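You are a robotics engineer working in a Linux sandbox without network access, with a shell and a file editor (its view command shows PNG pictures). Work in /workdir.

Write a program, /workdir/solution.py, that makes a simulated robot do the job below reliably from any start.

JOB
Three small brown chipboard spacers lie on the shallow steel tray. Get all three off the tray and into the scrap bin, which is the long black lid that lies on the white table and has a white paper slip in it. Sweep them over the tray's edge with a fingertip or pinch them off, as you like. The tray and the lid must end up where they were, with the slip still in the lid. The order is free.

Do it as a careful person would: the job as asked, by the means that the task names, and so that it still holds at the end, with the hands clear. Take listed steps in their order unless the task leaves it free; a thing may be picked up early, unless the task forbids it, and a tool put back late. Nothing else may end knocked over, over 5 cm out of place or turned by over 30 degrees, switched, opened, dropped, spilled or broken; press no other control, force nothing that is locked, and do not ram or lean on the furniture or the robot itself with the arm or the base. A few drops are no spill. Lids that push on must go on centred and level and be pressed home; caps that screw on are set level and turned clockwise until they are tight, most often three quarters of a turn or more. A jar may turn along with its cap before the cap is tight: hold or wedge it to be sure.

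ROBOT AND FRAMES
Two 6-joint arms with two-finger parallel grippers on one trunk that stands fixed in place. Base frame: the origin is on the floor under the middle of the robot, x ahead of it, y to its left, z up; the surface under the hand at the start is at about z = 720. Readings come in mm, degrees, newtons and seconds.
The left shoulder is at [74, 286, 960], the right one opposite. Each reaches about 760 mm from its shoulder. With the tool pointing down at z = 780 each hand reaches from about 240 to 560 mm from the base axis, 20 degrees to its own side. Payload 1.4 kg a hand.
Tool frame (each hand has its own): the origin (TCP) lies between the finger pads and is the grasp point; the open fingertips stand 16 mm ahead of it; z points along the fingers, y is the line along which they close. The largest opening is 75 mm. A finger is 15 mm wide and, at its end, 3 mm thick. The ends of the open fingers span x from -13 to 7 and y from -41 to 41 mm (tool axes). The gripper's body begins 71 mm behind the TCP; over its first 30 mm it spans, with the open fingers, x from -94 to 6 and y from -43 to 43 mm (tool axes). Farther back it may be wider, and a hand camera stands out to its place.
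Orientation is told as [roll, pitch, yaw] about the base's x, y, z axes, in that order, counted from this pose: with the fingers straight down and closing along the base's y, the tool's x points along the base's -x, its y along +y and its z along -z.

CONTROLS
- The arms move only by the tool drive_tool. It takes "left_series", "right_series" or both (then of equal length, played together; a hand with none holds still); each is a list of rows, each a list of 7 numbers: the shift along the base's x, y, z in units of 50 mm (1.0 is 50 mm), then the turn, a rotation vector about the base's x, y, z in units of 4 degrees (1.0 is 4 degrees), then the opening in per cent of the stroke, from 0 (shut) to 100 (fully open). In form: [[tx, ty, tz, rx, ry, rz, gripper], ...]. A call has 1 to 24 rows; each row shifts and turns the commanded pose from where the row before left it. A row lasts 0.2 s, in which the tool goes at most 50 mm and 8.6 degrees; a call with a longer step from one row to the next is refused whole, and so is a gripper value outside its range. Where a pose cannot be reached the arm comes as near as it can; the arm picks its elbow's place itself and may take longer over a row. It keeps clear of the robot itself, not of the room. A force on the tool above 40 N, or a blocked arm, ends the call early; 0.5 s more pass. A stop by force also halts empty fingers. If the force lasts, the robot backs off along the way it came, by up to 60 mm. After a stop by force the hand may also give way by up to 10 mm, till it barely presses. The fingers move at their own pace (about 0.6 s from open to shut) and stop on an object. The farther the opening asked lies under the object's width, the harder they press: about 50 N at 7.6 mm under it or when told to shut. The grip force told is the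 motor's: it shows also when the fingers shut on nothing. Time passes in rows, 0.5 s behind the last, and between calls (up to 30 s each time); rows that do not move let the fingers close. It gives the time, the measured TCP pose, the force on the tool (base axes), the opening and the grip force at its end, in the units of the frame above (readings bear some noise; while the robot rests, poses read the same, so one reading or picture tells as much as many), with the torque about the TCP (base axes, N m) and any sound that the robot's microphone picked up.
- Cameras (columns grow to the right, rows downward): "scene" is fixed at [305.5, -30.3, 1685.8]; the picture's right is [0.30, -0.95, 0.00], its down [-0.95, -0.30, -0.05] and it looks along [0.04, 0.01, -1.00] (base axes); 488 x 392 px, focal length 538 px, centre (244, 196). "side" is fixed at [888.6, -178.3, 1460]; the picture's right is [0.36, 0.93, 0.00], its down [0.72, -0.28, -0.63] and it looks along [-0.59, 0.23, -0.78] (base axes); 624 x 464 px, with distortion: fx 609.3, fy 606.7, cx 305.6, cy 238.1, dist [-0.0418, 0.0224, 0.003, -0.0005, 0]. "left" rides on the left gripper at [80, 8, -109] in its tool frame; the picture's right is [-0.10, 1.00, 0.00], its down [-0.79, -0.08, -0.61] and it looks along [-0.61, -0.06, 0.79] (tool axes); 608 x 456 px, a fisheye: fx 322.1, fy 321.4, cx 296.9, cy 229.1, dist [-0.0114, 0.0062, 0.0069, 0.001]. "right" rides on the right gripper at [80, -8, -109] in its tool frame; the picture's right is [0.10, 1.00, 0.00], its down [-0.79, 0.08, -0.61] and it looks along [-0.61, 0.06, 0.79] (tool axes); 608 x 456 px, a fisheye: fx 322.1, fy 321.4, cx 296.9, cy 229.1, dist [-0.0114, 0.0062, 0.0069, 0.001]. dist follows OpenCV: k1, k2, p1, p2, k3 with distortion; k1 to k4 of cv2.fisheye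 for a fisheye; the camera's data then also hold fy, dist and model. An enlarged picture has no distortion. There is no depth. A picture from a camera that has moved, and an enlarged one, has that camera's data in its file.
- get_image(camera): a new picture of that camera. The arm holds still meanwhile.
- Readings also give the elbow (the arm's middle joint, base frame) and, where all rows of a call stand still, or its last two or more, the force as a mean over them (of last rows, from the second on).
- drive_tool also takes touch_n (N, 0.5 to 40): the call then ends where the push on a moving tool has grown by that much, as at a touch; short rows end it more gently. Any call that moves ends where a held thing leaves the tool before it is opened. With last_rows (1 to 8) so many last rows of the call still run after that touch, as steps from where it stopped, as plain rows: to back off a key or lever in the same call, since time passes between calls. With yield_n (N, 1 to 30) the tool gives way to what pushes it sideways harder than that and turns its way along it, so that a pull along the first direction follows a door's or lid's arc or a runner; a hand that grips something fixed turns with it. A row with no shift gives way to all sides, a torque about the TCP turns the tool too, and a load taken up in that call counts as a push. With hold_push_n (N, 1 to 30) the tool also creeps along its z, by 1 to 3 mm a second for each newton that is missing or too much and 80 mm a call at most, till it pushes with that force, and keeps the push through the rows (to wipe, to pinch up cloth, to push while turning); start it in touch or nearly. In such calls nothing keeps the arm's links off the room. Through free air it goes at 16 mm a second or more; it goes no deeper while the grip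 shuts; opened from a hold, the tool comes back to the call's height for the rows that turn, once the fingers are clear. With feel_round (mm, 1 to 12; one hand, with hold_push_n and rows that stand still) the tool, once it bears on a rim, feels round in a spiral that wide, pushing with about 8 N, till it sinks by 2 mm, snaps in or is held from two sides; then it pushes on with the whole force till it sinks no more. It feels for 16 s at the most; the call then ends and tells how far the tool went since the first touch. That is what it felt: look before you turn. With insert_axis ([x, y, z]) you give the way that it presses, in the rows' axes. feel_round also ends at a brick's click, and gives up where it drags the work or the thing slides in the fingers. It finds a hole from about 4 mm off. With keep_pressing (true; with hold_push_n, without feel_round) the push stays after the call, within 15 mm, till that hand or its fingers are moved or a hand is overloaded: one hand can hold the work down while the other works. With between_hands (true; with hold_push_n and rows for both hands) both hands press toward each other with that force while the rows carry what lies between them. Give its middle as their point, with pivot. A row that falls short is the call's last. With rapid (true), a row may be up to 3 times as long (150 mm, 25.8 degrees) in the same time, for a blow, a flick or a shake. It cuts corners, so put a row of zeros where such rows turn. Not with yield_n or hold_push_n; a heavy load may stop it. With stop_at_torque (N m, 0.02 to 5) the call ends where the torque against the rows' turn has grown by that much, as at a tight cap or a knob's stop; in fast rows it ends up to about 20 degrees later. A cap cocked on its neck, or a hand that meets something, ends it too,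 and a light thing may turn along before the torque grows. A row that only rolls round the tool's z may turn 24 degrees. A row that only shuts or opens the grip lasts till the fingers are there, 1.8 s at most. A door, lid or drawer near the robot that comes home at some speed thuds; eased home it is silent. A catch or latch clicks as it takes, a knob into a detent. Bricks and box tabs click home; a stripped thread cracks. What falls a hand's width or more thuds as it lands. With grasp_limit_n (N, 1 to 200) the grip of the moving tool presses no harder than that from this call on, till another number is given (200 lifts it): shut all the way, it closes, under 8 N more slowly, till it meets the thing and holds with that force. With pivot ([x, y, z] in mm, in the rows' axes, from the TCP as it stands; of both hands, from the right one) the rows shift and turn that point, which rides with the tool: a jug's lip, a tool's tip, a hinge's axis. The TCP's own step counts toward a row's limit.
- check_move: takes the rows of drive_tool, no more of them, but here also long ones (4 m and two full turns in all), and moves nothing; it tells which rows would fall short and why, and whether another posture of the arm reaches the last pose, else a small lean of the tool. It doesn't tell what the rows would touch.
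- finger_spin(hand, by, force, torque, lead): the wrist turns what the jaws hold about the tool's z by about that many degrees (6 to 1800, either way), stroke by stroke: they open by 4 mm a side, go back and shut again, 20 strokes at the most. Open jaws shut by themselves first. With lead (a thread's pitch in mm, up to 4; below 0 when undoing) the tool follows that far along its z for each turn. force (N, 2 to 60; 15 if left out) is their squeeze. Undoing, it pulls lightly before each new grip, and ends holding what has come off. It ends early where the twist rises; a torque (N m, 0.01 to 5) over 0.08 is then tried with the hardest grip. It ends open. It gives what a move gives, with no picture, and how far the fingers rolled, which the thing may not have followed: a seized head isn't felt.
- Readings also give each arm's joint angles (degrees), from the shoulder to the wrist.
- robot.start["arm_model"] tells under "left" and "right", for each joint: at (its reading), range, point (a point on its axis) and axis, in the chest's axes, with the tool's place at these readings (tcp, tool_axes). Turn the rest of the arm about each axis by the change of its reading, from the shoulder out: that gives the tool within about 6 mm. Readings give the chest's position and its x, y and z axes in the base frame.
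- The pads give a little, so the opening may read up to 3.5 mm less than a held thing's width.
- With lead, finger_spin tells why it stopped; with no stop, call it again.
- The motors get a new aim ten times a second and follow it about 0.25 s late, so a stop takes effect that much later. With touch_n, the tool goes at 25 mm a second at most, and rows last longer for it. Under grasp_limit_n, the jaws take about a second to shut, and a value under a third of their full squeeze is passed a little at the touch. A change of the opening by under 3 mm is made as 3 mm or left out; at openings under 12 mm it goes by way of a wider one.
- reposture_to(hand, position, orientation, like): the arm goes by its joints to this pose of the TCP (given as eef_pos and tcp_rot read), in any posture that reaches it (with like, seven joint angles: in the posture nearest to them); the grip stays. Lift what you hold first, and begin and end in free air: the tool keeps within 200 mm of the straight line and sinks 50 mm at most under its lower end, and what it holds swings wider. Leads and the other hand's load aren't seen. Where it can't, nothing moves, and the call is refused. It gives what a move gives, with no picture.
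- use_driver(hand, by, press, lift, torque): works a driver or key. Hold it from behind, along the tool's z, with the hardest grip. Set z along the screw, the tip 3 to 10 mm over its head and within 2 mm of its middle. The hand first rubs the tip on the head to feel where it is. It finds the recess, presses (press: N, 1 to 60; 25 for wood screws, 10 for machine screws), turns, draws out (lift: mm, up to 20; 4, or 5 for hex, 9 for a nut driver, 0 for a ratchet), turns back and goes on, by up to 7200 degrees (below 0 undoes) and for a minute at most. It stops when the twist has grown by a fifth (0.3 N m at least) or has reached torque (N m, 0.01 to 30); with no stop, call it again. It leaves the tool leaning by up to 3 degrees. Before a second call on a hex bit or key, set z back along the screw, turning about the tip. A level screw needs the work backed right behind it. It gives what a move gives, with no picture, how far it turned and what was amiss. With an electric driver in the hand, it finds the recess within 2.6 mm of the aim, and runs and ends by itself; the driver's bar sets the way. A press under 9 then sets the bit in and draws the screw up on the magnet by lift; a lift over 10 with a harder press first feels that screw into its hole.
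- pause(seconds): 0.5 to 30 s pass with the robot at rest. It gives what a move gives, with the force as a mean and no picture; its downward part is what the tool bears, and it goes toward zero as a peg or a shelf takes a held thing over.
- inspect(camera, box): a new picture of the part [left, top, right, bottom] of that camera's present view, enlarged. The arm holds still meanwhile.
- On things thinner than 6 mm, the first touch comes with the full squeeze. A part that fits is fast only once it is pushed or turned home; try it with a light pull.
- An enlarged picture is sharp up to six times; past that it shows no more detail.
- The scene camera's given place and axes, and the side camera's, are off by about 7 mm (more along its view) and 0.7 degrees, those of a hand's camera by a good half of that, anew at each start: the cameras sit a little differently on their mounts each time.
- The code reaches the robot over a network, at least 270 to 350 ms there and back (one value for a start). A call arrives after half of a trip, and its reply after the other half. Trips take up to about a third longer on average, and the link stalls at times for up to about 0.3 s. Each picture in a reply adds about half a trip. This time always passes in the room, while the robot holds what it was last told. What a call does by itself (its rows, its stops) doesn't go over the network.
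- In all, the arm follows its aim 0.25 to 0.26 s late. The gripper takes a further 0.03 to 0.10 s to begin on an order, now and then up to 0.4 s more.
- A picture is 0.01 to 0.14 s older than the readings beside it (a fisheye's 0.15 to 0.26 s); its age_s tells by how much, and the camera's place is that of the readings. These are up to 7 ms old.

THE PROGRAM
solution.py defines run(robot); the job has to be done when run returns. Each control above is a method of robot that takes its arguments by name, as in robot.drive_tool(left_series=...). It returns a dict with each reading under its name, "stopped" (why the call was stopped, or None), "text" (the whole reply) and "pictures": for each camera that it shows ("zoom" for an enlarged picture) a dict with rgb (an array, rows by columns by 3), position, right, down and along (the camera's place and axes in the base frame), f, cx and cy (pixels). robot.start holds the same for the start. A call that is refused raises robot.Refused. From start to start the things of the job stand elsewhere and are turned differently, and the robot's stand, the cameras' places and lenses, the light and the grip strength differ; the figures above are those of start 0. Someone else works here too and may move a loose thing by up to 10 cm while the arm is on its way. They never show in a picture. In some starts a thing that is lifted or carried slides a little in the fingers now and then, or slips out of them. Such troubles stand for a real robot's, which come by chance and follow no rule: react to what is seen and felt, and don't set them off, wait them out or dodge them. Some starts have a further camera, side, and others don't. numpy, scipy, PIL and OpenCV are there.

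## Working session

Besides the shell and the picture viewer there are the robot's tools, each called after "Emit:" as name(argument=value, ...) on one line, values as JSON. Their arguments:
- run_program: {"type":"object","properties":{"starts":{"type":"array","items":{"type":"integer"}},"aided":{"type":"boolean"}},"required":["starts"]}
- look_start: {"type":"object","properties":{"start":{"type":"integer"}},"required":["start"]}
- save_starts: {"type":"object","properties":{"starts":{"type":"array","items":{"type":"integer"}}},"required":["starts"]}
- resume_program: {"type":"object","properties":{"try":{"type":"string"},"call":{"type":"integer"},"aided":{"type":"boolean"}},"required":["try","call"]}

Start 0 reads:
time: 0.0
left_eef_pos: [270.5, 32.6, 968.6]
left_tcp_rot: [-0.6, 0.0, -0.1]
left_wrist_force: [0.1, -0.7, -0.3]
left_wrist_torque: [0.01, -0.02, -0.03]
left_width: 75.0
left_gripper_force: 0.0
left_joint angles: [46.2, 21.1, 0.0, 82.1, 76.4, 89.6, 46.1]
left_elbow: [140.0, 217.1, 1206.1]
right_eef_pos: [322.0, -226.0, 967.0]
right_tcp_rot: [0.3, 0.2, 0.0]
right_wrist_force: [-0.2, -0.6, 0.6]
right_wrist_torque: [0.0, -0.01, -0.01]
right_width: 75.0
right_gripper_force: 0.0
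right_joint angles: [13.4, 9.5, 0.0, 97.3, 73.4, 89.6, 13.4]
right_elbow: [122.1, -284.8, 1219.8]
chest position: [0.1, -0.0, 960.0]
chest axes: [[1.0, 0.0, 0.0], [0.0, 1.0, 0.0], [0.0, 0.0, 1.0]]
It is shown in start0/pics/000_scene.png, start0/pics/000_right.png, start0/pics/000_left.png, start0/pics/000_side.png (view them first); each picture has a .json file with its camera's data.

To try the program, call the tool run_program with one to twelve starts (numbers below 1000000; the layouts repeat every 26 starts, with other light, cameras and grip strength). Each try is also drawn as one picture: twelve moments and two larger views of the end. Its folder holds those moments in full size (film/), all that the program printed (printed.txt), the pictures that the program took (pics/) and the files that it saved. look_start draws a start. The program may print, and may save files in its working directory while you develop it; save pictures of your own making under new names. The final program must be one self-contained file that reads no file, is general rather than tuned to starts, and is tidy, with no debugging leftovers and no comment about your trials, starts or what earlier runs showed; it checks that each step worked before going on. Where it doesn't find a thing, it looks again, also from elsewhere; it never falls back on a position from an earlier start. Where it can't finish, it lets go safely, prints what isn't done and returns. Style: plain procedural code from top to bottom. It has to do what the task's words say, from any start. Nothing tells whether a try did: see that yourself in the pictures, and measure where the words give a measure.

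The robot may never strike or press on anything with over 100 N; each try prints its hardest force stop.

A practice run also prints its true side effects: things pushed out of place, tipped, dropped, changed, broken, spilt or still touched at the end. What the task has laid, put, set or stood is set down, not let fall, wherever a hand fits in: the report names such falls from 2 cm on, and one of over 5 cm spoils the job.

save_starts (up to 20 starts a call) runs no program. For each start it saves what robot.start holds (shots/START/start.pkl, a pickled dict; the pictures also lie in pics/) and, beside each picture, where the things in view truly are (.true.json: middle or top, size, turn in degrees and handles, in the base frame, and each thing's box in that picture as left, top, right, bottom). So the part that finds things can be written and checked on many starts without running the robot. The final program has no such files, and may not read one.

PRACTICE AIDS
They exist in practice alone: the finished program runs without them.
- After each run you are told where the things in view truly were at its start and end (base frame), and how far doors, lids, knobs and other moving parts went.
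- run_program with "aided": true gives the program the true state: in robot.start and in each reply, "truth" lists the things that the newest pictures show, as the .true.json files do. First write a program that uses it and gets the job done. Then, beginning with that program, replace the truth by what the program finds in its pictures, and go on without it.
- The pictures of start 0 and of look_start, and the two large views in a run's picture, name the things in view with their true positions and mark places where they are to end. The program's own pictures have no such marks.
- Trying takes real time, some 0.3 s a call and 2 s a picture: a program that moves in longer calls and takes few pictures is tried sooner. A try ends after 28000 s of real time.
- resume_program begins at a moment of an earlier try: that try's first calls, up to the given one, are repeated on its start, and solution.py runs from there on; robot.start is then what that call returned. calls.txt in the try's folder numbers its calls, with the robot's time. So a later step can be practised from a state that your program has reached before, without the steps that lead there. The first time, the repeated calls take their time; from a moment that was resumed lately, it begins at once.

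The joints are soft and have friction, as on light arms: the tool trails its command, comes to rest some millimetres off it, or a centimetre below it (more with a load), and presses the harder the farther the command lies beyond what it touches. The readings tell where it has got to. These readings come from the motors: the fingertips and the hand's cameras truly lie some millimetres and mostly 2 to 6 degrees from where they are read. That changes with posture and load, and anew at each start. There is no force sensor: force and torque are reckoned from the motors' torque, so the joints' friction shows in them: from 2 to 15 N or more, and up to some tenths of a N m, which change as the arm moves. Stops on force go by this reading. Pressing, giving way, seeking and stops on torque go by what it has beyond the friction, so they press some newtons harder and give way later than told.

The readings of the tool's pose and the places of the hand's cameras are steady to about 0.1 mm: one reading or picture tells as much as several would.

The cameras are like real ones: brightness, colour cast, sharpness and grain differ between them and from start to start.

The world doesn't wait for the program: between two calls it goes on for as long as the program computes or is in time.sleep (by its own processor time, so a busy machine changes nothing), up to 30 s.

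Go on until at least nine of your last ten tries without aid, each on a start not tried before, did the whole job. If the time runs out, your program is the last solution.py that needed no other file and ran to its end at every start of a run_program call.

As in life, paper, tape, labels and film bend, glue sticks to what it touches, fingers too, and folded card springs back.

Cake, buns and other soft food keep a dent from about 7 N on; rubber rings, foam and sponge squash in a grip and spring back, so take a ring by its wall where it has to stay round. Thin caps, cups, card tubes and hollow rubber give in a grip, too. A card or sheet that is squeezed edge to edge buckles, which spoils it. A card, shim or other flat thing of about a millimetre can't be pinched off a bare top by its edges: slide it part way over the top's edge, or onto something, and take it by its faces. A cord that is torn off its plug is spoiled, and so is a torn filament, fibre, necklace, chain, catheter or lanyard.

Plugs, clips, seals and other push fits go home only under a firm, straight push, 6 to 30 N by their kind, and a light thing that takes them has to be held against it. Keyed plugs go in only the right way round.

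```bash
cd /workdir; ls -laR . | head -50; cat start0/pics/*.json; nproc; free -g; python3 -c "import cv2, scipy, numpy; print(cv2.__version__, scipy.__version__, numpy.__version__)"
```

```text
.:
total 16
drwxr-xr-x  4 agent agent 4096 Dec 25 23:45 .
drwxr-xr-x 22 root  root  4096 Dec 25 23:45 ..
drwxr-xr-x  2 agent agent 4096 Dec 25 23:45 pics
drwxr-xr-x  3 agent agent 4096 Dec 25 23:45 start0

./pics:
total 8
drwxr-xr-x 2 agent agent 4096 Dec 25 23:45 .
drwxr-xr-x 4 agent agent 4096 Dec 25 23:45 ..

./start0:
total 12
drwxr-xr-x 3 agent agent 4096 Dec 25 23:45 .
drwxr-xr-x 4 agent agent 4096 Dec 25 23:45 ..
drwxr-xr-x 2 agent agent 4096 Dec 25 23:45 pics

./start0/pics:
total 1440
drwxr-xr-x 2 agent agent   4096 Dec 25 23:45 .
drwxr-xr-x 3 agent agent   4096 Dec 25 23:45 ..
-rw-r--r-- 1 agent agent    269 Jan  1  1970 000_left.json
-rw-r--r-- 1 agent agent 379327 Jan  1  1970 000_left.png
-rw-r--r-- 1 agent agent    271 Jan  1  1970 000_right.json
-rw-r--r-- 1 agent agent 392791 Jan  1  1970 000_right.png
-rw-r--r-- 1 agent agent    196 Jan  1  1970 000_scene.json
-rw-r--r-- 1 agent agent 277267 Jan  1  1970 000_scene.png
-rw-r--r-- 1 agent agent    273 Jan  1  1970 000_side.json
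-rw-r--r-- 1 agent agent 394770 Jan  1  1970 000_side.png
{"position": [190.4, 42.4, 1078.3], "right": [0.099, 0.995, -0.011], "down": [0.7871, -0.0715, 0.6127], "along": [0.6089, -0.0693, -0.7902], "f": 322.1, "cx": 296.9, "cy": 229.1, "fy": 321.4, "dist": [-0.0114, 0.0062, 0.0069, 0.001], "model": "fisheye", "age_s": 0.173}{"position": [241.9, -234.6, 1076.3], "right": [-0.0973, 0.9953, 0.0064], "down": [0.7898, 0.0732, 0.609], "along": [0.6056, 0.0643, -0.7931], "f": 322.1, "cx": 296.9, "cy": 229.1, "fy": 321.4, "dist": [-0.0114, 0.0062, 0.0069, 0.001], "model": "fisheye", "age_s": 0.243}{"position": [305.5, -30.3, 1685.8], "right": [0.3036, -0.9528, 0.0], "down": [-0.9518, -0.3033, -0.0459], "along": [0.0438, 0.0139, -0.9989], "f": 538.5, "cx": 244.0, "cy": 196.0, "age_s": 0.023}{"position": [888.6, -178.3, 1460.0], "right": [0.3625, 0.932, 0.0], "down": [0.7234, -0.2814, -0.6305], "along": [-0.5876, 0.2286, -0.7762], "f": 609.3, "cx": 305.6, "cy": 238.1, "fy": 606.7, "dist": [-0.0418, 0.0224, 0.003, -0.0005, 0], "model": "radial", "age_s": 0.028}2
               total        used        free      shared  buff/cache   available
Mem:               3           0           3           0           0           3
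Swap:              0           0           0
4.12.0 1.16.1 2.3.5
```

View /workdir/start0/pics/000_scene.png

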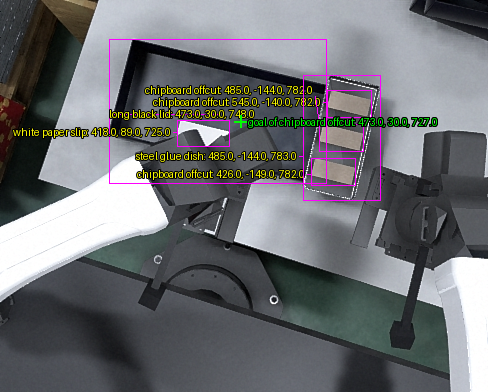

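View /workdir/start0/pics/000_right.png

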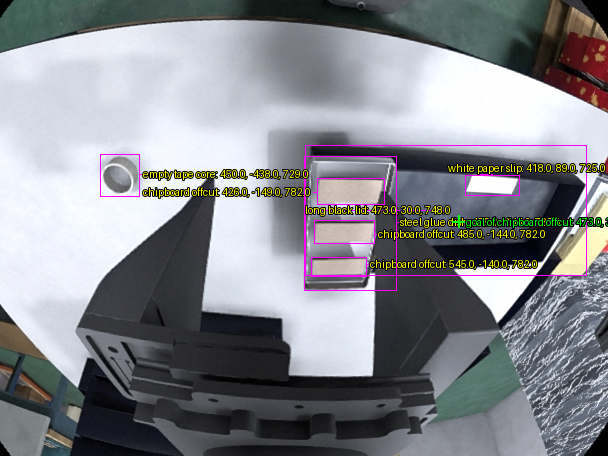

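View /workdir/start0/pics/000_left.png

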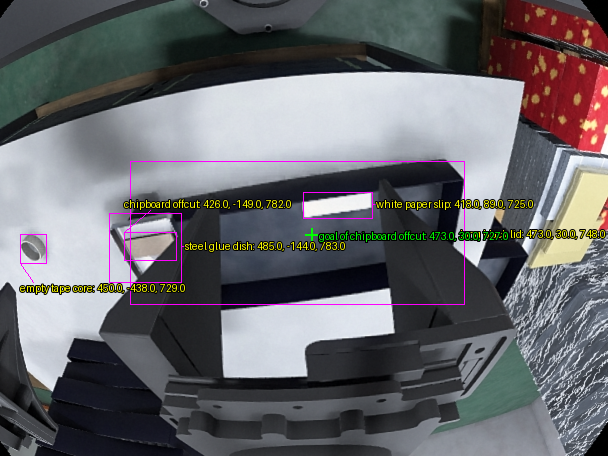

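View /workdir/start0/pics/000_side.png

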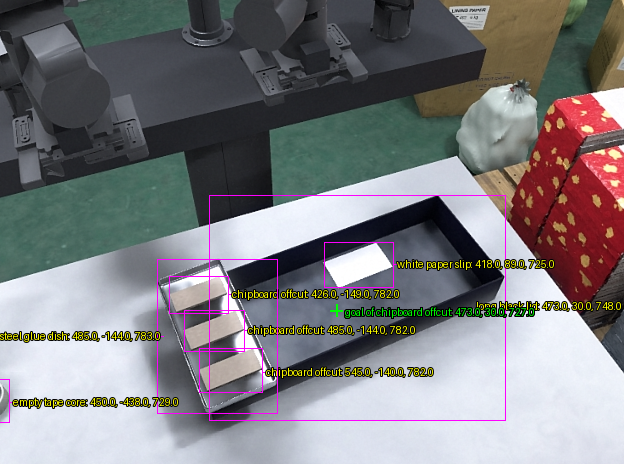

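Emit:
save_starts(starts=[0,1,2,3,4,5,6,7,8,9,10,11,12])

```text
shots/0: start.pkl, pics/000_scene.true.json, pics/000_right.true.json, pics/000_left.true.json, pics/000_side.true.json
shots/1: start.pkl, pics/000_scene.true.json, pics/000_right.true.json, pics/000_left.true.json, pics/000_side.true.json
shots/2: start.pkl, pics/000_scene.true.json, pics/000_right.true.json, pics/000_left.true.json, pics/000_side.true.json
shots/3: start.pkl, pics/000_scene.true.json, pics/000_right.true.json, pics/000_left.true.json, pics/000_side.true.json
shots/4: start.pkl, pics/000_scene.true.json, pics/000_right.true.json, pics/000_left.true.json, pics/000_side.true.json
shots/5: start.pkl, pics/000_scene.true.json, pics/000_right.true.json, pics/000_left.true.json, pics/000_side.true.json
shots/6: start.pkl, pics/000_scene.true.json, pics/000_right.true.json, pics/000_left.true.json, pics/000_side.true.json
shots/7: start.pkl, pics/000_scene.true.json, pics/000_right.true.json, pics/000_left.true.json, pics/000_side.true.json
shots/8: start.pkl, pics/000_scene.true.json, pics/000_right.true.json, pics/000_left.true.json, pics/000_side.true.json
shots/9: start.pkl, pics/000_scene.true.json, pics/000_right.true.json, pics/000_left.true.json, pics/000_side.true.json
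shots/10: start.pkl, pics/000_scene.true.json, pics/000_right.true.json, pics/000_left.true.json, pics/000_side.true.json
shots/11: start.pkl, pics/000_scene.true.json, pics/000_right.true.json, pics/000_left.true.json, pics/000_side.true.json
shots/12: start.pkl, pics/000_scene.true.json, pics/000_right.true.json, pics/000_left.true.json, pics/000_side.true.json
```

```bash
cd /workdir; ls shots shots/0 shots/0/pics; cat shots/0/pics/000_scene.true.json; python3 -c "
import pickle
s=pickle.load(open('shots/0/start.pkl','rb'))
for k,v in s.items():
    if k=='pictures':
        for c,p in v.items(): print(c,{a:(b if a!='rgb' else b.shape) for a,b in p.items()})
    else: print(k,repr(v))
"
```

```text
shots:
0
1
10
11
12
2
3
4
5
6
7
8
9

shots/0:
pics
start.pkl

shots/0/pics:
000_left.json
000_left.png
000_left.true.json
000_right.json
000_right.png
000_right.true.json
000_scene.json
000_scene.png
000_scene.true.json
000_side.json
000_side.png
000_side.true.json
{"time_s": 0.0, "things": [{"name": "chipboard offcut", "centre": [545.0, -140.0, 782.0], "size": [30.0, 70.0, 4.0], "yaw": -176.0, "tilt": 0, "foot_top_z": [780.0, 784.0], "box": [327, 90, 371, 117]}, {"name": "long black lid", "centre": [473.0, 30.0, 748.0], "size": [170.0, 430.0, 56.0], "yaw": -176.0, "tilt": 0, "foot_top_z": [720.0, 776.0], "box": [109, 39, 326, 183]}, {"name": "chipboard offcut", "centre": [485.0, -144.0, 782.0], "size": [30.0, 70.0, 4.0], "yaw": -176.0, "tilt": 0, "foot_top_z": [780.0, 784.0], "box": [319, 124, 363, 151]}, {"name": "chipboard offcut", "centre": [426.0, -149.0, 782.0], "size": [30.0, 70.0, 4.0], "yaw": -176.0, "tilt": 0, "foot_top_z": [780.0, 784.0], "box": [311, 158, 355, 185]}, {"name": "steel glue dish", "centre": [485.0, -144.0, 783.0], "size": [90.0, 200.0, 14.0], "yaw":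 94.0, "tilt": 0, "foot_top_z": [776.0, 790.0], "box": [303, 75, 380, 200]}, {"name": "white paper slip", "centre": [418.0, 89.0, 725.0], "corners": [[390.0, 132.0, 724.0], [396.0, 42.0, 724.0], [446.0, 46.0, 724.0], [440.0, 135.0, 724.0]], "top_z": 725.0, "own_corners": [[440.0, 135.0, 724.0], [390.0, 132.0, 724.0], [396.0, 42.0, 724.0], [446.0, 46.0, 724.0]], "lies_open": 1.0, "box": [177, 120, 229, 146]}, {"name": "empty tape core", "centre": [450.0, -438.0, 729.0], "size": [48.0, 48.0, 19.0], "yaw": 90.0, "tilt": 0, "foot_top_z": [720.0, 739.0]}]}stopped None
text 'time: 0.0\nleft_eef_pos: [270.5, 32.6, 968.6]\nleft_tcp_rot: [-0.6, 0.0, -0.1]\nleft_wrist_force: [0.1, -0.7, -0.3]\nleft_wrist_torque: [0.01, -0.02, -0.03]\nleft_width: 75.0\nleft_gripper_force: 0.0\nleft_joint angles: [46.2, 21.1, 0.0, 82.1, 76.4, 89.6, 46.1]\nleft_elbow: [140.0, 217.1, 1206.1]\nright_eef_pos: [322.0, -226.0, 967.0]\nright_tcp_rot: [0.3, 0.2, 0.0]\nright_wrist_force: [-0.2, -0.6, 0.6]\nright_wrist_torque: [0.0, -0.01, -0.01]\nright_width: 75.0\nright_gripper_force: 0.0\nright_joint angles: [13.4, 9.5, 0.0, 97.3, 73.4, 89.6, 13.4]\nright_elbow: [122.1, -284.8, 1219.8]\nchest position: [0.1, -0.0, 960.0]\nchest axes: [[1.0, 0.0, 0.0], [0.0, 1.0, 0.0], [0.0, 0.0, 1.0]]'
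time 0.0
left_eef_pos [270.5, 32.6, 968.6]
left_tcp_rot [-0.6, 0.0, -0.1]
left_wrist_force [0.1, -0.7, -0.3]
left_wrist_torque [0.01, -0.02, -0.03]
left_width 75.0
left_gripper_force 0.0
left_joint angles [46.2, 21.1, 0.0, 82.1, 76.4, 89.6, 46.1]
left_elbow [140.0, 217.1, 1206.1]
right_eef_pos [322.0, -226.0, 967.0]
right_tcp_rot [0.3, 0.2, 0.0]
right_wrist_force [-0.2, -0.6, 0.6]
right_wrist_torque [0.0, -0.01, -0.01]
right_width 75.0
right_gripper_force 0.0
right_joint angles [13.4, 9.5, 0.0, 97.3, 73.4, 89.6, 13.4]
right_elbow [122.1, -284.8, 1219.8]
chest position [0.1, -0.0, 960.0]
chest axes [[1.0, 0.0, 0.0], [0.0, 1.0, 0.0], [0.0, 0.0, 1.0]]
scene {'position': array([ 305.5,  -30.3, 1685.8]), 'right': array([ 0.3036, -0.9528,  0.    ]), 'down': array([-0.9518, -0.3033, -0.0459]), 'along': array([ 0.0438,  0.0139, -0.9989]), 'f': 538.5, 'cx': 244.0, 'cy': 196.0, 'age_s': 0.023, 'rgb': (392, 488, 3)}
right {'position': array([ 241.9, -234.6, 1076.3]), 'right': array([-0.0973,  0.9953,  0.0064]), 'down': array([0.7898, 0.0732, 0.609 ]), 'along': array([ 0.6056,  0.0643, -0.7931]), 'f': 322.1, 'cx': 296.9, 'cy': 229.1, 'fy': 321.4, 'dist': array([-0.0114,  0.0062,  0.0069,  0.001 ]), 'model': 'fisheye', 'age_s': 0.243, 'rgb': (456, 608, 3)}
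left {'position': array([ 190.4,   42.4, 1078.3]), 'right': array([ 0.099,  0.995, -0.011]), 'down': array([ 0.7871, -0.0715,  0.6127]), 'along': array([ 0.6089, -0.0693, -0.7902]), 'f': 322.1, 'cx': 296.9, 'cy': 229.1, 'fy': 321.4, 'dist': array([-0.0114,  0.0062,  0.0069,  0.001 ]), 'model': 'fisheye', 'age_s': 0.173, 'rgb': (456, 608, 3)}
side {'position': array([ 888.6, -178.3, 1460. ]), 'right': array([0.3625, 0.932 , 0.    ]), 'down': array([ 0.7234, -0.2814, -0.6305]), 'along': array([-0.5876,  0.2286, -0.7762]), 'f': 609.3, 'cx': 305.6, 'cy': 238.1, 'fy': 606.7, 'dist': array([-0.0418,  0.0224,  0.003 , -0.0005,  0.    ]), 'model': 'radial', 'age_s': 0.028, 'rgb': (464, 624, 3)}
arm_model {'left': {'at': [46.23, 21.08, 0.0, 82.11, 76.35, 89.58, 46.11], 'range': [[-148.0, 173.0], [-88.0, 118.0], [0.0, 0.0], [2.0, 175.0], [-88.0, 88.0], [2.0, 178.0], [-118.0, 118.0]], 'point': [[60.0, 300.0, -40.9], [73.8, 285.5, 0.0], [73.8, 285.5, 0.0], [139.5, 217.0, 246.3], [314.0, 34.8, 248.8], [341.8, 5.9, 175.2], [314.4, 34.0, 139.5]], 'axis': [[0.0, 0.0, -1.0], [0.7221, 0.6918, 0.0], [0.0, 0.0, 0.0], [0.7221, 0.6918, 0.0], [0.7221, 0.6918, 0.0], [0.6918, -0.7221, 0.008], [-0.0003, 0.0108, 0.9999]], 'slides': [False, False, False, False, False, False, False], 'tcp': [270.5, 32.7, 8.5], 'tool_axes': [[-1.0, 0.002, -0.0003], [0.002, 0.9999, -0.0108], [0.0003, -0.0108, -0.9999]]}, 'right': {'at': [13.39, 9.49, 0.0, 97.26, 73.39, 89.61, 13.42], 'range': [[-148.0, 173.0], [-88.0, 118.0], [0.0, 0.0], [2.0, 175.0], [-88.0, 88.0], [2.0, 178.0], [-118.0, 118.0]], 'point': [[60.0, -300.0, -40.9], [79.5, -295.3, 0.0], [79.5, -295.3, 0.0], [121.8, -285.3, 260.4], [366.9, -226.9, 247.2], [405.1, -217.9, 173.1], [366.5, -226.8, 137.9]], 'axis': [[0.0, 0.0, 1.0], [-0.2315, 0.9728, 0.0], [0.0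, 0.0, 0.0], [-0.2315, 0.9728, 0.0], [-0.2315, 0.9728, 0.0], [-0.9728, -0.2315, 0.0025], [-0.004, 0.0061, -1.0]], 'slides': [False, False, False, False, False, False, False], 'tcp': [322.0, -226.0, 7.1], 'tool_axes': [[-1.0, 0.0006, 0.004], [0.0006, 1.0, 0.0061], [-0.004, 0.0061, -1.0]]}}
```

Emit:
save_starts(starts=[13,14,15,16,17,18,19,20,21,22,23,24,25])

```text
shots/13: start.pkl, pics/000_scene.true.json, pics/000_right.true.json, pics/000_left.true.json, pics/000_side.true.json
shots/14: start.pkl, pics/000_scene.true.json, pics/000_right.true.json, pics/000_left.true.json, pics/000_side.true.json
shots/15: start.pkl, pics/000_scene.true.json, pics/000_right.true.json, pics/000_left.true.json, pics/000_side.true.json
shots/16: start.pkl, pics/000_scene.true.json, pics/000_right.true.json, pics/000_left.true.json, pics/000_side.true.json
shots/17: start.pkl, pics/000_scene.true.json, pics/000_right.true.json, pics/000_left.true.json, pics/000_side.true.json
shots/18: start.pkl, pics/000_scene.true.json, pics/000_right.true.json, pics/000_left.true.json, pics/000_side.true.json
shots/19: start.pkl, pics/000_scene.true.json, pics/000_right.true.json, pics/000_left.true.json, pics/000_side.true.json
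shots/20: start.pkl, pics/000_scene.true.json, pics/000_right.true.json, pics/000_left.true.json, pics/000_side.true.json
shots/21: start.pkl, pics/000_scene.true.json, pics/000_right.true.json, pics/000_left.true.json, pics/000_side.true.json
shots/22: start.pkl, pics/000_scene.true.json, pics/000_right.true.json, pics/000_left.true.json, pics/000_side.true.json
shots/23: start.pkl, pics/000_scene.true.json, pics/000_right.true.json, pics/000_left.true.json, pics/000_side.true.json
shots/24: start.pkl, pics/000_scene.true.json, pics/000_right.true.json, pics/000_left.true.json, pics/000_side.true.json
shots/25: start.pkl, pics/000_scene.true.json, pics/000_right.true.json, pics/000_left.true.json, pics/000_side.true.json
```

```bash
cd /workdir; cat > summ.py <<'E'
import pickle,json,glob,sys,os
for n in sorted(int(x) for x in os.listdir('shots')):
    s=pickle.load(open(f'shots/{n}/start.pkl','rb'))
    th={}
    for f in glob.glob(f'shots/{n}/pics/*.true.json'):
        for t in json.load(open(f))['things']:
            key=(t['name'],tuple(t['centre']))
            th[key]=t
    print(n,list(s['pictures']),'L',s['left_eef_pos'],s['left_tcp_rot'],'R',s['right_eef_pos'],s['right_tcp_rot'],s['chest position'])
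    sc=s['pictures']['scene']; print('   scene',sc['position'],sc['along'],sc['f'],sc['rgb'].shape,sc.get('model'))
    for k in sorted(th):
        t=th[k]; print('    ',t['name'],t['centre'],t.get('size'),t.get('yaw'),t.get('tilt'),t.get('foot_top_z'))
E
python3 summ.py
```

```text
0 ['scene', 'right', 'left', 'side'] L [270.5, 32.6, 968.6] [-0.6, 0.0, -0.1] R [322.0, -226.0, 967.0] [0.3, 0.2, 0.0] [0.1, -0.0, 960.0]
   scene [ 305.5  -30.3 1685.8] [ 0.0438  0.0139 -0.9989] 538.5 (392, 488, 3) None
     chipboard offcut [426.0, -149.0, 782.0] [30.0, 70.0, 4.0] -176.0 0 [780.0, 784.0]
     chipboard offcut [485.0, -144.0, 782.0] [30.0, 70.0, 4.0] -176.0 0 [780.0, 784.0]
     chipboard offcut [545.0, -140.0, 782.0] [30.0, 70.0, 4.0] -176.0 0 [780.0, 784.0]
     empty tape core [450.0, -438.0, 729.0] [48.0, 48.0, 19.0] 90.0 0 [720.0, 739.0]
     long black lid [473.0, 30.0, 748.0] [170.0, 430.0, 56.0] -176.0 0 [720.0, 776.0]
     steel glue dish [485.0, -144.0, 783.0] [90.0, 200.0, 14.0] 94.0 0 [776.0, 790.0]
     white paper slip [418.0, 89.0, 725.0] None None None None
1 ['scene', 'right', 'left', 'side'] L [331.8, 338.7, 967.7] [-0.2, -0.4, -0.5] R [271.8, 29.9, 967.6] [0.2, -0.3, 0.3] [0.1, 0.0, 960.0]
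   scene [ 297.1  163.2 1704.5] [ 0.0801 -0.0857 -0.9931] 538.5 (392, 488, 3) None
     chipboard offcut [356.0, 263.0, 782.0] [30.0, 70.0, 4.0] 3.0 0 [780.0, 784.0]
     chipboard offcut [416.0, 266.0, 782.0] [30.0, 70.0, 4.0] 3.0 0 [780.0, 784.0]
     chipboard offcut [475.0, 270.0, 782.0] [30.0, 70.0, 4.0] 3.0 0 [780.0, 784.0]
     empty tape core [355.0, -320.0, 729.0] [48.0, 48.0, 19.0] 90.0 0 [720.0, 739.0]
     long black lid [425.0, 92.0, 748.0] [170.0, 430.0, 56.0] 3.0 0 [720.0, 776.0]
     steel glue dish [416.0, 267.0, 783.0] [90.0, 200.0, 14.0] -87.0 0 [776.0, 790.0]
     white paper slip [479.0, 32.0, 725.0] None None None None
2 ['scene', 'right', 'left', 'side'] L [271.9, 32.6, 968.1] [0.0, -0.5, -0.2] R [300.0, -255.7, 991.8] [0.5, -0.2, 0.0] [0.0, -0.0, 960.0]
   scene [ 771.4 -256.6 1979.9] [-0.3162  0.1476 -0.9372] 538.5 (392, 488, 3) None
     chipboard offcut [452.0, -247.0, 782.0] [30.0, 70.0, 4.0] -158.0 0 [780.0, 784.0]
     chipboard offcut [507.0, -225.0, 782.0] [30.0, 70.0, 4.0] -158.0 0 [780.0, 784.0]
     chipboard offcut [563.0, -202.0, 782.0] [30.0, 70.0, 4.0] -158.0 0 [780.0, 784.0]
     empty tape core [500.0, -385.0, 729.0] [48.0, 48.0, 19.0] 90.0 0 [720.0, 739.0]
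     long black lid [441.0, -63.0, 748.0] [170.0, 430.0, 56.0] -158.0 0 [720.0, 776.0]
     steel glue dish [507.0, -225.0, 783.0] [90.0, 200.0, 14.0] 112.0 0 [776.0, 790.0]
     white paper slip [370.0, -24.0, 725.0] None None None None
3 ['scene', 'right', 'left', 'side'] L [318.6, 229.4, 966.2] [0.1, 0.9, 0.1] R [264.7, -67.6, 967.7] [0.0, -0.2, 0.2] [0.0, -0.1, 959.9]
   scene [ 159.3  -21.3 1690.3] [ 0.1901  0.0941 -0.9773] 470.8 (392, 488, 3) None
     chipboard offcut [318.0, 31.0, 782.0] [30.0, 70.0, 4.0] 88.0 0 [780.0, 784.0]
     chipboard offcut [319.0, 91.0, 782.0] [30.0, 70.0, 4.0] 88.0 0 [780.0, 784.0]
     chipboard offcut [321.0, 151.0, 782.0] [30.0, 70.0, 4.0] 88.0 0 [780.0, 784.0]
     empty tape core [450.0, -366.0, 729.0] [48.0, 48.0, 19.0] 90.0 0 [720.0, 739.0]
     long black lid [494.0, 86.0, 748.0] [170.0, 430.0, 56.0] 89.0 0 [720.0, 776.0]
     steel glue dish [319.0, 91.0, 783.0] [90.0, 200.0, 14.0] -1.0 0 [776.0, 790.0]
     white paper slip [558.0, 135.0, 725.0] None None None None
4 ['scene', 'right', 'left', 'side'] L [300.0, 147.5, 1003.9] [0.2, -0.2, -0.2] R [298.6, -147.9, 997.4] [0.5, 0.0, 0.1] [0.1, -0.0, 959.9]
   scene [ 672.5 -427.7 1983.1] [-0.1953  0.2895 -0.937 ] 538.5 (392, 488, 3) None
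     chipboard offcut [407.0, 59.0, 782.0] [30.0, 70.0, 4.0] -20.0 0 [780.0, 784.0]
     chipboard offcut [463.0, 38.0, 782.0] [30.0, 70.0, 4.0] -20.0 0 [780.0, 784.0]
     chipboard offcut [520.0, 17.0, 782.0] [30.0, 70.0, 4.0] -20.0 0 [780.0, 784.0]
     empty tape core [450.0, -413.0, 729.0] [48.0, 48.0, 19.0] 90.0 0 [720.0, 739.0]
     long black lid [403.0, -126.0, 748.0] [170.0, 430.0, 56.0] -20.0 0 [720.0, 776.0]
     steel glue dish [463.0, 38.0, 783.0] [90.0, 200.0, 14.0] -110.0 0 [776.0, 790.0]
     white paper slip [429.0, -202.0, 725.0] None None None None
5 ['scene', 'right', 'left', 'side'] L [317.8, 234.9, 967.3] [-0.1, -0.2, 0.1] R [322.8, -87.2, 968.2] [0.1, -0.4, 0.2] [0.1, -0.1, 959.9]
   scene [ 512.   -84.1 1699.6] [-0.1968  0.0936 -0.976 ] 486.3 (392, 488, 3) None
     chipboard offcut [363.0, 112.0, 782.0] [30.0, 70.0, 4.0] -1.0 0 [780.0, 784.0]
     chipboard offcut [423.0, 111.0, 782.0] [30.0, 70.0, 4.0] -1.0 0 [780.0, 784.0]
     chipboard offcut [483.0, 110.0, 782.0] [30.0, 70.0, 4.0] -1.0 0 [780.0, 784.0]
     empty tape core [450.0, -380.0, 729.0] [48.0, 48.0, 19.0] 90.0 0 [720.0, 739.0]
     long black lid [419.0, -64.0, 748.0] [170.0, 430.0, 56.0] -1.0 0 [720.0, 776.0]
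     steel glue dish [423.0, 111.0, 783.0] [90.0, 200.0, 14.0] -91.0 0 [776.0, 790.0]
     white paper slip [468.0, -127.0, 725.0] None None None None
6 ['scene', 'right', 'left', 'side'] L [264.2, 293.4, 966.7] [0.3, 0.1, 0.0] R [271.5, -13.3, 992.8] [0.6, 0.2, 0.3] [-0.2, -0.1, 959.9]
   scene [ 317.2   70.7 1705.2] [ 0.1079  0.0298 -0.9937] 514.0 (392, 488, 3) None
     chipboard offcut [471.0, 251.0, 782.0] [30.0, 70.0, 4.0] -26.0 0 [780.0, 784.0]
     chipboard offcut [525.0, 225.0, 782.0] [30.0, 70.0, 4.0] -26.0 0 [780.0, 784.0]
     chipboard offcut [579.0, 198.0, 782.0] [30.0, 70.0, 4.0] -26.0 0 [780.0, 784.0]
     empty tape core [450.0, -214.0, 729.0] [48.0, 48.0, 19.0] 90.0 0 [720.0, 739.0]
     long black lid [449.0, 67.0, 748.0] [170.0, 430.0, 56.0] -26.0 0 [720.0, 776.0]
     steel glue dish [525.0, 225.0, 783.0] [90.0, 200.0, 14.0] -116.0 0 [776.0, 790.0]
     white paper slip [467.0, -11.0, 725.0] None None None None
7 ['scene', 'right', 'left', 'side'] L [296.1, 152.2, 967.7] [0.5, 0.4, -0.1] R [260.4, -462.1, 1014.1] [-0.8, 0.1, -0.2] [-0.1, 0.1, 959.9]
   scene [ 197.2 -156.1 1797.6] [ 0.0567  0.0527 -0.997 ] 538.5 (392, 488, 3) None
     chipboard offcut [281.0, -31.0, 782.0] [30.0, 70.0, 4.0] 168.0 0 [780.0, 784.0]
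     chipboard offcut [340.0, -44.0, 782.0] [30.0, 70.0, 4.0] 168.0 0 [780.0, 784.0]
     chipboard offcut [398.0, -56.0, 782.0] [30.0, 70.0, 4.0] 168.0 0 [780.0, 784.0]
     empty tape core [501.0, -220.0, 729.0] [48.0, 48.0, 19.0] 90.0 0 [720.0, 739.0]
     long black lid [377.0, 127.0, 748.0] [170.0, 430.0, 56.0] 168.0 0 [720.0, 776.0]
     steel glue dish [340.0, -44.0, 783.0] [90.0, 200.0, 14.0] 78.0 0 [776.0, 790.0]
     white paper slip [341.0, 199.0, 725.0] None None None None
8 ['scene', 'right', 'left', 'side'] L [259.4, 353.6, 966.9] [0.5, 0.0, -0.4] R [272.8, 18.0, 967.7] [0.1, -0.4, 0.3] [0.1, -0.1, 959.9]
   scene [ 573.2  -14.6 1649. ] [-0.2012  0.2309 -0.9519] 460.7 (392, 488, 3) None
     chipboard offcut [328.0, 311.0, 782.0] [30.0, 70.0, 4.0] 8.0 0 [780.0, 784.0]
     chipboard offcut [387.0, 320.0, 782.0] [30.0, 70.0, 4.0] 8.0 0 [780.0, 784.0]
     chipboard offcut [446.0, 329.0, 782.0] [30.0, 70.0, 4.0] 8.0 0 [780.0, 784.0]
     empty tape core [450.0, -169.0, 729.0] [48.0, 48.0, 19.0] 90.0 0 [720.0, 739.0]
     long black lid [412.0, 147.0, 748.0] [170.0, 430.0, 56.0] 8.0 0 [720.0, 776.0]
     steel glue dish [387.0, 320.0, 783.0] [90.0, 200.0, 14.0] -82.0 0 [776.0, 790.0]
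     white paper slip [471.0, 92.0, 725.0] None None None None
9 ['scene', 'right', 'left', 'side'] L [310.6, 121.9, 966.3] [0.9, 0.4, 0.2] R [297.0, -150.2, 1017.9] [0.6, -0.1, 0.1] [-0.0, 0.0, 959.9]
   scene [ 195.2   20.2 1749.3] [ 0.1437 -0.0333 -0.9891] 435.0 (392, 488, 3) None
     chipboard offcut [287.0, 13.0, 782.0] [30.0, 70.0, 4.0] 116.0 0 [780.0, 784.0]
     chipboard offcut [313.0, -41.0, 782.0] [30.0, 70.0, 4.0] 116.0 0 [780.0, 784.0]
     chipboard offcut [339.0, -94.0, 782.0] [30.0, 70.0, 4.0] 116.0 0 [780.0, 784.0]
     empty tape core [450.0, -338.0, 729.0] [48.0, 48.0, 19.0] 90.0 0 [720.0, 739.0]
     long black lid [470.0, 36.0, 748.0] [170.0, 430.0, 56.0] 116.0 0 [720.0, 776.0]
     steel glue dish [313.0, -41.0, 783.0] [90.0, 200.0, 14.0] 26.0 0 [776.0, 790.0]
     white paper slip [504.0, 109.0, 725.0] None None None None
10 ['scene', 'right', 'left', 'side'] L [316.1, 103.6, 968.3] [-0.6, -0.1, -0.1] R [349.5, -186.2, 967.5] [-0.2, -0.5, 0.0] [0.1, 0.0, 960.1]
   scene [ 549.4   29.3 1650.5] [-0.2778  0.054  -0.9591] 528.7 (392, 488, 3) None
     chipboard offcut [373.0, -96.0, 782.0] [30.0, 70.0, 4.0] -176.0 0 [780.0, 784.0]
     chipboard offcut [433.0, -91.0, 782.0] [30.0, 70.0, 4.0] -176.0 0 [780.0, 784.0]
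     chipboard offcut [493.0, -87.0, 782.0] [30.0, 70.0, 4.0] -176.0 0 [780.0, 784.0]
     empty tape core [349.0, -220.0, 729.0] [48.0, 48.0, 19.0] 90.0 0 [720.0, 739.0]
     long black lid [419.0, 83.0, 748.0] [170.0, 430.0, 56.0] -175.0 0 [720.0, 776.0]
     steel glue dish [433.0, -91.0, 783.0] [90.0, 200.0, 14.0] 95.0 0 [776.0, 790.0]
     white paper slip [364.0, 141.0, 725.0] None None None None
11 ['scene', 'right', 'left', 'side'] L [319.8, 97.3, 968.6] [-0.5, -0.1, 0.2] R [256.5, -469.8, 966.2] [-0.6, 0.2, -0.1] [0.1, -0.1, 960.1]
   scene [ 379.9 -174.7 1751.4] [ 0.0718  0.185  -0.9801] 515.3 (392, 488, 3) None
     chipboard offcut [393.0, 28.0, 782.0] [30.0, 70.0, 4.0] 107.0 0 [780.0, 784.0]
     chipboard offcut [411.0, -29.0, 782.0] [30.0, 70.0, 4.0] 107.0 0 [780.0, 784.0]
     chipboard offcut [429.0, -87.0, 782.0] [30.0, 70.0, 4.0] 107.0 0 [780.0, 784.0]
     empty tape core [450.0, -277.0, 729.0] [48.0, 48.0, 19.0] 90.0 0 [720.0, 739.0]
     long black lid [578.0, 22.0, 748.0] [170.0, 430.0, 56.0] 107.0 0 [720.0, 776.0]
     steel glue dish [411.0, -29.0, 783.0] [90.0, 200.0, 14.0] 17.0 0 [776.0, 790.0]
     white paper slip [623.0, 89.0, 725.0] None None None None
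12 ['scene', 'right', 'left', 'side'] L [322.5, 93.5, 968.0] [-0.1, -0.6, 0.1] R [284.7, -174.6, 1005.3] [0.5, -0.1, 0.0] [-0.0, 0.1, 960.1]
   scene [ 201.7  -51.3 1748.2] [ 0.1094  0.0231 -0.9937] 472.1 (392, 488, 3) None
     chipboard offcut [269.0, 7.0, 782.0] [30.0, 70.0, 4.0] 115.0 0 [780.0, 784.0]
     chipboard offcut [294.0, -47.0, 782.0] [30.0, 70.0, 4.0] 115.0 0 [780.0, 784.0]
     chipboard offcut [320.0, -101.0, 782.0] [30.0, 70.0, 4.0] 115.0 0 [780.0, 784.0]
     empty tape core [322.0, -270.0, 729.0] [48.0, 48.0, 19.0] 90.0 0 [720.0, 739.0]
     long black lid [452.0, 28.0, 748.0] [170.0, 430.0, 56.0] 115.0 0 [720.0, 776.0]
     steel glue dish [294.0, -47.0, 783.0] [90.0, 200.0, 14.0] 25.0 0 [776.0, 790.0]
     white paper slip [487.0, 101.0, 725.0] None None None None
13 ['scene', 'right', 'left', 'side'] L [157.8, 537.9, 1029.9] [0.7, 0.3, 0.2] R [269.4, 39.1, 968.3] [0.6, 0.1, 0.2] [-0.2, 0.0, 960.0]
   scene [ 422.9  110.7 1740.6] [-0.0727  0.2004 -0.977 ] 385.6 (392, 488, 3) None
     chipboard offcut [505.0, 383.0, 782.0] [30.0, 70.0, 4.0] -46.0 0 [780.0, 784.0]
     chipboard offcut [547.0, 340.0, 782.0] [30.0, 70.0, 4.0] -46.0 0 [780.0, 784.0]
     chipboard offcut [589.0, 297.0, 782.0] [30.0, 70.0, 4.0] -46.0 0 [780.0, 784.0]
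     empty tape core [450.0, -167.0, 729.0] [48.0, 48.0, 19.0] 90.0 0 [720.0, 739.0]
     long black lid [422.0, 218.0, 748.0] [170.0, 430.0, 56.0] -46.0 0 [720.0, 776.0]
     white paper slip [413.0, 138.0, 725.0] None None None None
14 ['scene', 'right', 'left', 'side'] L [331.8, 279.0, 1020.9] [0.2, -0.3, -0.1] R [270.5, -42.8, 967.7] [0.2, -0.5, 0.2] [0.1, -0.0, 960.4]
   scene [  74.3   42.1 2050.8] [ 0.2228  0.056  -0.9732] 538.5 (392, 488, 3) None
     chipboard offcut [323.0, 84.0, 782.0] [30.0, 70.0, 4.0] 78.0 0 [780.0, 784.0]
     chipboard offcut [336.0, 143.0, 782.0] [30.0, 70.0, 4.0] 78.0 0 [780.0, 784.0]
     chipboard offcut [349.0, 202.0, 782.0] [30.0, 70.0, 4.0] 78.0 0 [780.0, 784.0]
     empty tape core [487.0, -220.0, 729.0] [48.0, 48.0, 19.0] 90.0 0 [720.0, 739.0]
     long black lid [507.0, 105.0, 748.0] [170.0, 430.0, 56.0] 78.0 0 [720.0, 776.0]
     steel glue dish [336.0, 143.0, 783.0] [90.0, 200.0, 14.0] -12.0 0 [776.0, 790.0]
     white paper slip [579.0, 141.0, 725.0] None None None None
15 ['scene', 'right', 'left', 'side'] L [297.1, 315.8, 998.1] [-0.4, 0.0, -0.5] R [271.3, 15.9, 969.0] [0.6, 0.0, 0.2] [0.2, 0.2, 959.9]
   scene [  80.9  205.  1697.8] [ 0.2487 -0.1674 -0.954 ] 538.5 (392, 488, 3) None
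     chipboard offcut [265.0, 60.0, 782.0] [30.0, 70.0, 4.0] 86.0 0 [780.0, 784.0]
     chipboard offcut [269.0, 120.0, 782.0] [30.0, 70.0, 4.0] 86.0 0 [780.0, 784.0]
     chipboard offcut [273.0, 180.0, 782.0] [30.0, 70.0, 4.0] 86.0 0 [780.0, 784.0]
     empty tape core [304.0, -270.0, 729.0] [48.0, 48.0, 19.0] 90.0 0 [720.0, 739.0]
     long black lid [443.0, 109.0, 748.0] [170.0, 430.0, 56.0] 86.0 0 [720.0, 776.0]
     steel glue dish [269.0, 120.0, 783.0] [90.0, 200.0, 14.0] -4.0 0 [776.0, 790.0]
     white paper slip [509.0, 156.0, 725.0] None None None None
16 ['scene', 'right', 'left', 'side'] L [272.2, 28.8, 999.1] [-0.1, -0.5, -0.2] R [301.9, -254.2, 995.3] [0.6, -0.4, -0.1] [-0.1, 0.1, 960.2]
   scene [ 636.4 -156.1 1711.5] [-0.2711  0.1072 -0.9566] 394.6 (392, 488, 3) None
     chipboard offcut [306.0, -65.0, 782.0] [30.0, 70.0, 4.0] 131.0 0 [780.0, 784.0]
     chipboard offcut [345.0, -111.0, 782.0] [30.0, 70.0, 4.0] 131.0 0 [780.0, 784.0]
     chipboard offcut [384.0, -156.0, 782.0] [30.0, 70.0, 4.0] 131.0 0 [780.0, 784.0]
     empty tape core [450.0, -416.0, 729.0] [48.0, 48.0, 19.0] 90.0 0 [720.0, 739.0]
     long black lid [478.0, 3.0, 748.0] [170.0, 430.0, 56.0] 131.0 0 [720.0, 776.0]
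     steel glue dish [345.0, -111.0, 783.0] [90.0, 200.0, 14.0] 41.0 0 [776.0, 790.0]
     white paper slip [492.0, 82.0, 725.0] None None None None
17 ['scene', 'right', 'left', 'side'] L [273.0, -9.0, 971.7] [-1.3, -0.3, -0.2] R [299.1, -256.2, 967.3] [0.5, -0.1, 0.1] [-0.0, -0.1, 960.0]
   scene [5.9580e+02 1.2000e+00 1.6295e+03] [-0.3929 -0.0476 -0.9184] 538.5 (392, 488, 3) None
     chipboard offcut [340.0, -192.0, 782.0] [30.0, 70.0, 4.0] -176.0 0 [780.0, 784.0]
     chipboard offcut [400.0, -187.0, 782.0] [30.0, 70.0, 4.0] -176.0 0 [780.0, 784.0]
     chipboard offcut [460.0, -183.0, 782.0] [30.0, 70.0, 4.0] -176.0 0 [780.0, 784.0]
     empty tape core [500.0, -369.0, 729.0] [48.0, 48.0, 19.0] 90.0 0 [720.0, 739.0]
     long black lid [387.0, -13.0, 748.0] [170.0, 430.0, 56.0] -176.0 0 [720.0, 776.0]
     steel glue dish [400.0, -187.0, 783.0] [90.0, 200.0, 14.0] 94.0 0 [776.0, 790.0]
     white paper slip [332.0, 46.0, 725.0] None None None None
18 ['scene', 'right', 'left', 'side'] L [271.6, -31.3, 969.3] [-0.1, -0.4, -0.1] R [262.1, -345.3, 1011.4] [0.3, -0.1, 0.6] [0.0, 0.0, 960.1]
   scene [ 224.7 -138.2 1722.1] [ 0.0631 -0.0428 -0.9971] 405.9 (392, 488, 3) None
     chipboard offcut [252.0, -161.0, 782.0] [30.0, 70.0, 4.0] 97.0 0 [780.0, 784.0]
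     chipboard offcut [260.0, -220.0, 782.0] [30.0, 70.0, 4.0] 97.0 0 [780.0, 784.0]
     chipboard offcut [268.0, -280.0, 782.0] [30.0, 70.0, 4.0] 97.0 0 [780.0, 784.0]
     empty tape core [450.0, -453.0, 729.0] [48.0, 48.0, 19.0] 90.0 0 [720.0, 739.0]
     long black lid [433.0, -198.0, 748.0] [170.0, 430.0, 56.0] 97.0 0 [720.0, 776.0]
     steel glue dish [260.0, -220.0, 783.0] [90.0, 200.0, 14.0] 7.0 0 [776.0, 790.0]
     white paper slip [489.0, -139.0, 725.0] None None None None
19 ['scene', 'right', 'left', 'side'] L [271.5, 33.7, 967.8] [0.0, -0.4, -0.3] R [336.5, -206.8, 968.0] [0.5, -0.3, 0.0] [-0.0, 0.1, 959.9]
   scene [ 553.    63.8 1660.2] [-0.3419 -0.0624 -0.9377] 538.5 (392, 488, 3) None
     chipboard offcut [351.0, -146.0, 782.0] [30.0, 70.0, 4.0] -165.0 0 [780.0, 784.0]
     chipboard offcut [409.0, -131.0, 782.0] [30.0, 70.0, 4.0] -165.0 0 [780.0, 784.0]
     chipboard offcut [467.0, -115.0, 782.0] [30.0, 70.0, 4.0] -165.0 0 [780.0, 784.0]
     empty tape core [315.0, -270.0, 729.0] [48.0, 48.0, 19.0] 90.0 0 [720.0, 739.0]
     long black lid [363.0, 38.0, 748.0] [170.0, 430.0, 56.0] -165.0 0 [720.0, 776.0]
     steel glue dish [409.0, -131.0, 783.0] [90.0, 200.0, 14.0] 105.0 0 [776.0, 790.0]
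     white paper slip [298.0, 85.0, 725.0] None None None None
20 ['scene', 'right', 'left', 'side'] L [296.6, 452.4, 1021.5] [-0.2, 0.8, 0.3] R [271.6, 16.9, 967.6] [0.3, 0.2, 0.2] [0.1, -0.0, 960.0]
   scene [ 445.9  494.  1662.4] [-0.0619 -0.3742 -0.9253] 538.5 (392, 488, 3) None
     chipboard offcut [439.0, 339.0, 782.0] [30.0, 70.0, 4.0] 1.0 0 [780.0, 784.0]
     chipboard offcut [499.0, 341.0, 782.0] [30.0, 70.0, 4.0] 1.0 0 [780.0, 784.0]
     chipboard offcut [559.0, 342.0, 782.0] [30.0, 70.0, 4.0] 1.0 0 [780.0, 784.0]
     empty tape core [450.0, -98.0, 729.0] [48.0, 48.0, 19.0] 90.0 0 [720.0, 739.0]
     long black lid [503.0, 166.0, 748.0] [170.0, 430.0, 56.0] 1.0 0 [720.0, 776.0]
     steel glue dish [499.0, 341.0, 783.0] [90.0, 200.0, 14.0] -89.0 0 [776.0, 790.0]
     white paper slip [555.0, 105.0, 725.0] None None None None
21 ['scene', 'right', 'left', 'side'] L [315.3, 323.8, 967.1] [0.4, -0.2, -0.6] R [272.1, -5.3, 968.6] [0.6, 0.1, 0.2] [-0.1, -0.1, 960.1]
   scene [ 343.3  317.8 1730.3] [-0.0753 -0.3232 -0.9433] 538.5 (392, 488, 3) None
     chipboard offcut [267.0, 136.0, 782.0] [30.0, 70.0, 4.0] 21.0 0 [780.0, 784.0]
     chipboard offcut [323.0, 158.0, 782.0] [30.0, 70.0, 4.0] 21.0 0 [780.0, 784.0]
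     chipboard offcut [379.0, 180.0, 782.0] [30.0, 70.0, 4.0] 21.0 0 [780.0, 784.0]
     empty tape core [312.0, -320.0, 729.0] [48.0, 48.0, 19.0] 90.0 0 [720.0, 739.0]
     long black lid [386.0, -5.0, 748.0] [170.0, 430.0, 56.0] 21.0 0 [720.0, 776.0]
     steel glue dish [323.0, 158.0, 783.0] [90.0, 200.0, 14.0] -69.0 0 [776.0, 790.0]
     white paper slip [456.0, -45.0, 725.0] None None None None
22 ['scene', 'right', 'left', 'side'] L [346.6, 317.9, 967.5] [0.5, 0.0, -0.5] R [273.5, 10.7, 967.2] [-0.1, -0.4, 0.2] [-0.1, 0.0, 960.0]
   scene [  49.5  135.8 1716.6] [ 0.2842  0.0082 -0.9587] 501.7 (392, 488, 3) None
     chipboard offcut [273.0, 91.0, 782.0] [30.0, 70.0, 4.0] 69.0 0 [780.0, 784.0]
     chipboard offcut [295.0, 147.0, 782.0] [30.0, 70.0, 4.0] 69.0 0 [780.0, 784.0]
     chipboard offcut [316.0, 203.0, 782.0] [30.0, 70.0, 4.0] 69.0 0 [780.0, 784.0]
     empty tape core [353.0, -270.0, 729.0] [48.0, 48.0, 19.0] 90.0 0 [720.0, 739.0]
     long black lid [458.0, 84.0, 748.0] [170.0, 430.0, 56.0] 69.0 0 [720.0, 776.0]
     steel glue dish [295.0, 147.0, 783.0] [90.0, 200.0, 14.0] -21.0 0 [776.0, 790.0]
     white paper slip [535.0, 109.0, 725.0] None None None None
23 ['scene', 'right', 'left', 'side'] L [288.6, 167.7, 998.8] [-0.5, -0.1, 0.1] R [303.3, -136.4, 967.1] [0.4, 0.2, 0.2] [-0.0, 0.0, 960.0]
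   scene [ 302.8   77.7 1745.1] [-0.0052 -0.056  -0.9984] 508.0 (392, 488, 3) None
     chipboard offcut [256.0, 66.0, 782.0] [30.0, 70.0, 4.0] 102.0 0 [780.0, 784.0]
     chipboard offcut [268.0, 7.0, 782.0] [30.0, 70.0, 4.0] 102.0 0 [780.0, 784.0]
     chipboard offcut [280.0, -51.0, 782.0] [30.0, 70.0, 4.0] 102.0 0 [780.0, 784.0]
     empty tape core [450.0, -215.0, 729.0] [48.0, 48.0, 19.0] 90.0 0 [720.0, 739.0]
     long black lid [439.0, 43.0, 748.0] [170.0, 430.0, 56.0] 102.0 0 [720.0, 776.0]
     steel glue dish [268.0, 7.0, 783.0] [90.0, 200.0, 14.0] 12.0 0 [776.0, 790.0]
     white paper slip [490.0, 106.0, 725.0] None None None None
24 ['scene', 'right', 'left', 'side'] L [322.3, 392.2, 966.8] [0.3, 0.1, -0.4] R [267.8, 51.4, 967.3] [-0.1, -0.3, 0.4] [-0.0, 0.1, 959.8]
   scene [ 497.   242.5 1714.1] [-0.218  -0.1085 -0.9699] 436.8 (392, 488, 3) None
     chipboard offcut [265.0, 155.0, 782.0] [30.0, 70.0, 4.0] 90.0 0 [780.0, 784.0]
     chipboard offcut [265.0, 215.0, 782.0] [30.0, 70.0, 4.0] 90.0 0 [780.0, 784.0]
     chipboard offcut [266.0, 275.0, 782.0] [30.0, 70.0, 4.0] 90.0 0 [780.0, 784.0]
     empty tape core [335.0, -220.0, 729.0] [48.0, 48.0, 19.0] 90.0 0 [720.0, 739.0]
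     long black lid [440.0, 213.0, 748.0] [170.0, 430.0, 56.0] 90.0 0 [720.0, 776.0]
     steel glue dish [265.0, 215.0, 783.0] [90.0, 200.0, 14.0] 0.0 0 [776.0, 790.0]
     white paper slip [503.0, 263.0, 725.0] None None None None
25 ['scene', 'right', 'left', 'side'] L [320.2, 231.7, 966.8] [0.3, -0.1, 0.1] R [269.9, -46.6, 1005.8] [0.1, -0.4, 0.2] [-0.1, -0.0, 959.9]
   scene [ 159.8  259.8 1708.5] [ 0.147  -0.3424 -0.928 ] 538.5 (392, 488, 3) None
     chipboard offcut [304.0, 70.0, 782.0] [30.0, 70.0, 4.0] 26.0 0 [780.0, 784.0]
     chipboard offcut [358.0, 97.0, 782.0] [30.0, 70.0, 4.0] 26.0 0 [780.0, 784.0]
     chipboard offcut [412.0, 123.0, 782.0] [30.0, 70.0, 4.0] 26.0 0 [780.0, 784.0]
     long black lid [435.0, -60.0, 748.0] [170.0, 430.0, 56.0] 26.0 0 [720.0, 776.0]
     steel glue dish [358.0, 97.0, 783.0] [90.0, 200.0, 14.0] -64.0 0 [776.0, 790.0]
     white paper slip [508.0, -94.0, 725.0] None None None None
```

```bash
cd /workdir; mkdir -p view; cat > mont.py <<'E'
import pickle,sys,cv2,numpy as np
def mont(cam,ns,out,cols=4):
    ims=[]
    for n in ns:
        s=pickle.load(open(f'shots/{n}/start.pkl','rb'))
        im=np.ascontiguousarray(s['pictures'][cam]['rgb'][:,:,::-1])
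        cv2.putText(im,str(n),(5,20),0,0.7,(0,255,255),2)
        ims.append(im)
    while len(ims)%cols: ims.append(ims[0]*0)
    cv2.imwrite(out,np.vstack([np.hstack(ims[i:i+cols]) for i in range(0,len(ims),cols)]))
if __name__=='__main__':
    mont('scene',range(0,12),'view/m1.png')
    mont('scene',range(12,26),'view/m2.png')
    s=pickle.load(open('shots/0/start.pkl','rb'))
    cv2.imwrite('view/s0.png',cv2.resize(s['pictures']['side']['rgb'][170:464,130:540,::-1],None,fx=3,fy=3,interpolation=cv2.INTER_CUBIC))
E
python3 mont.py
```

```text
(no output)
```

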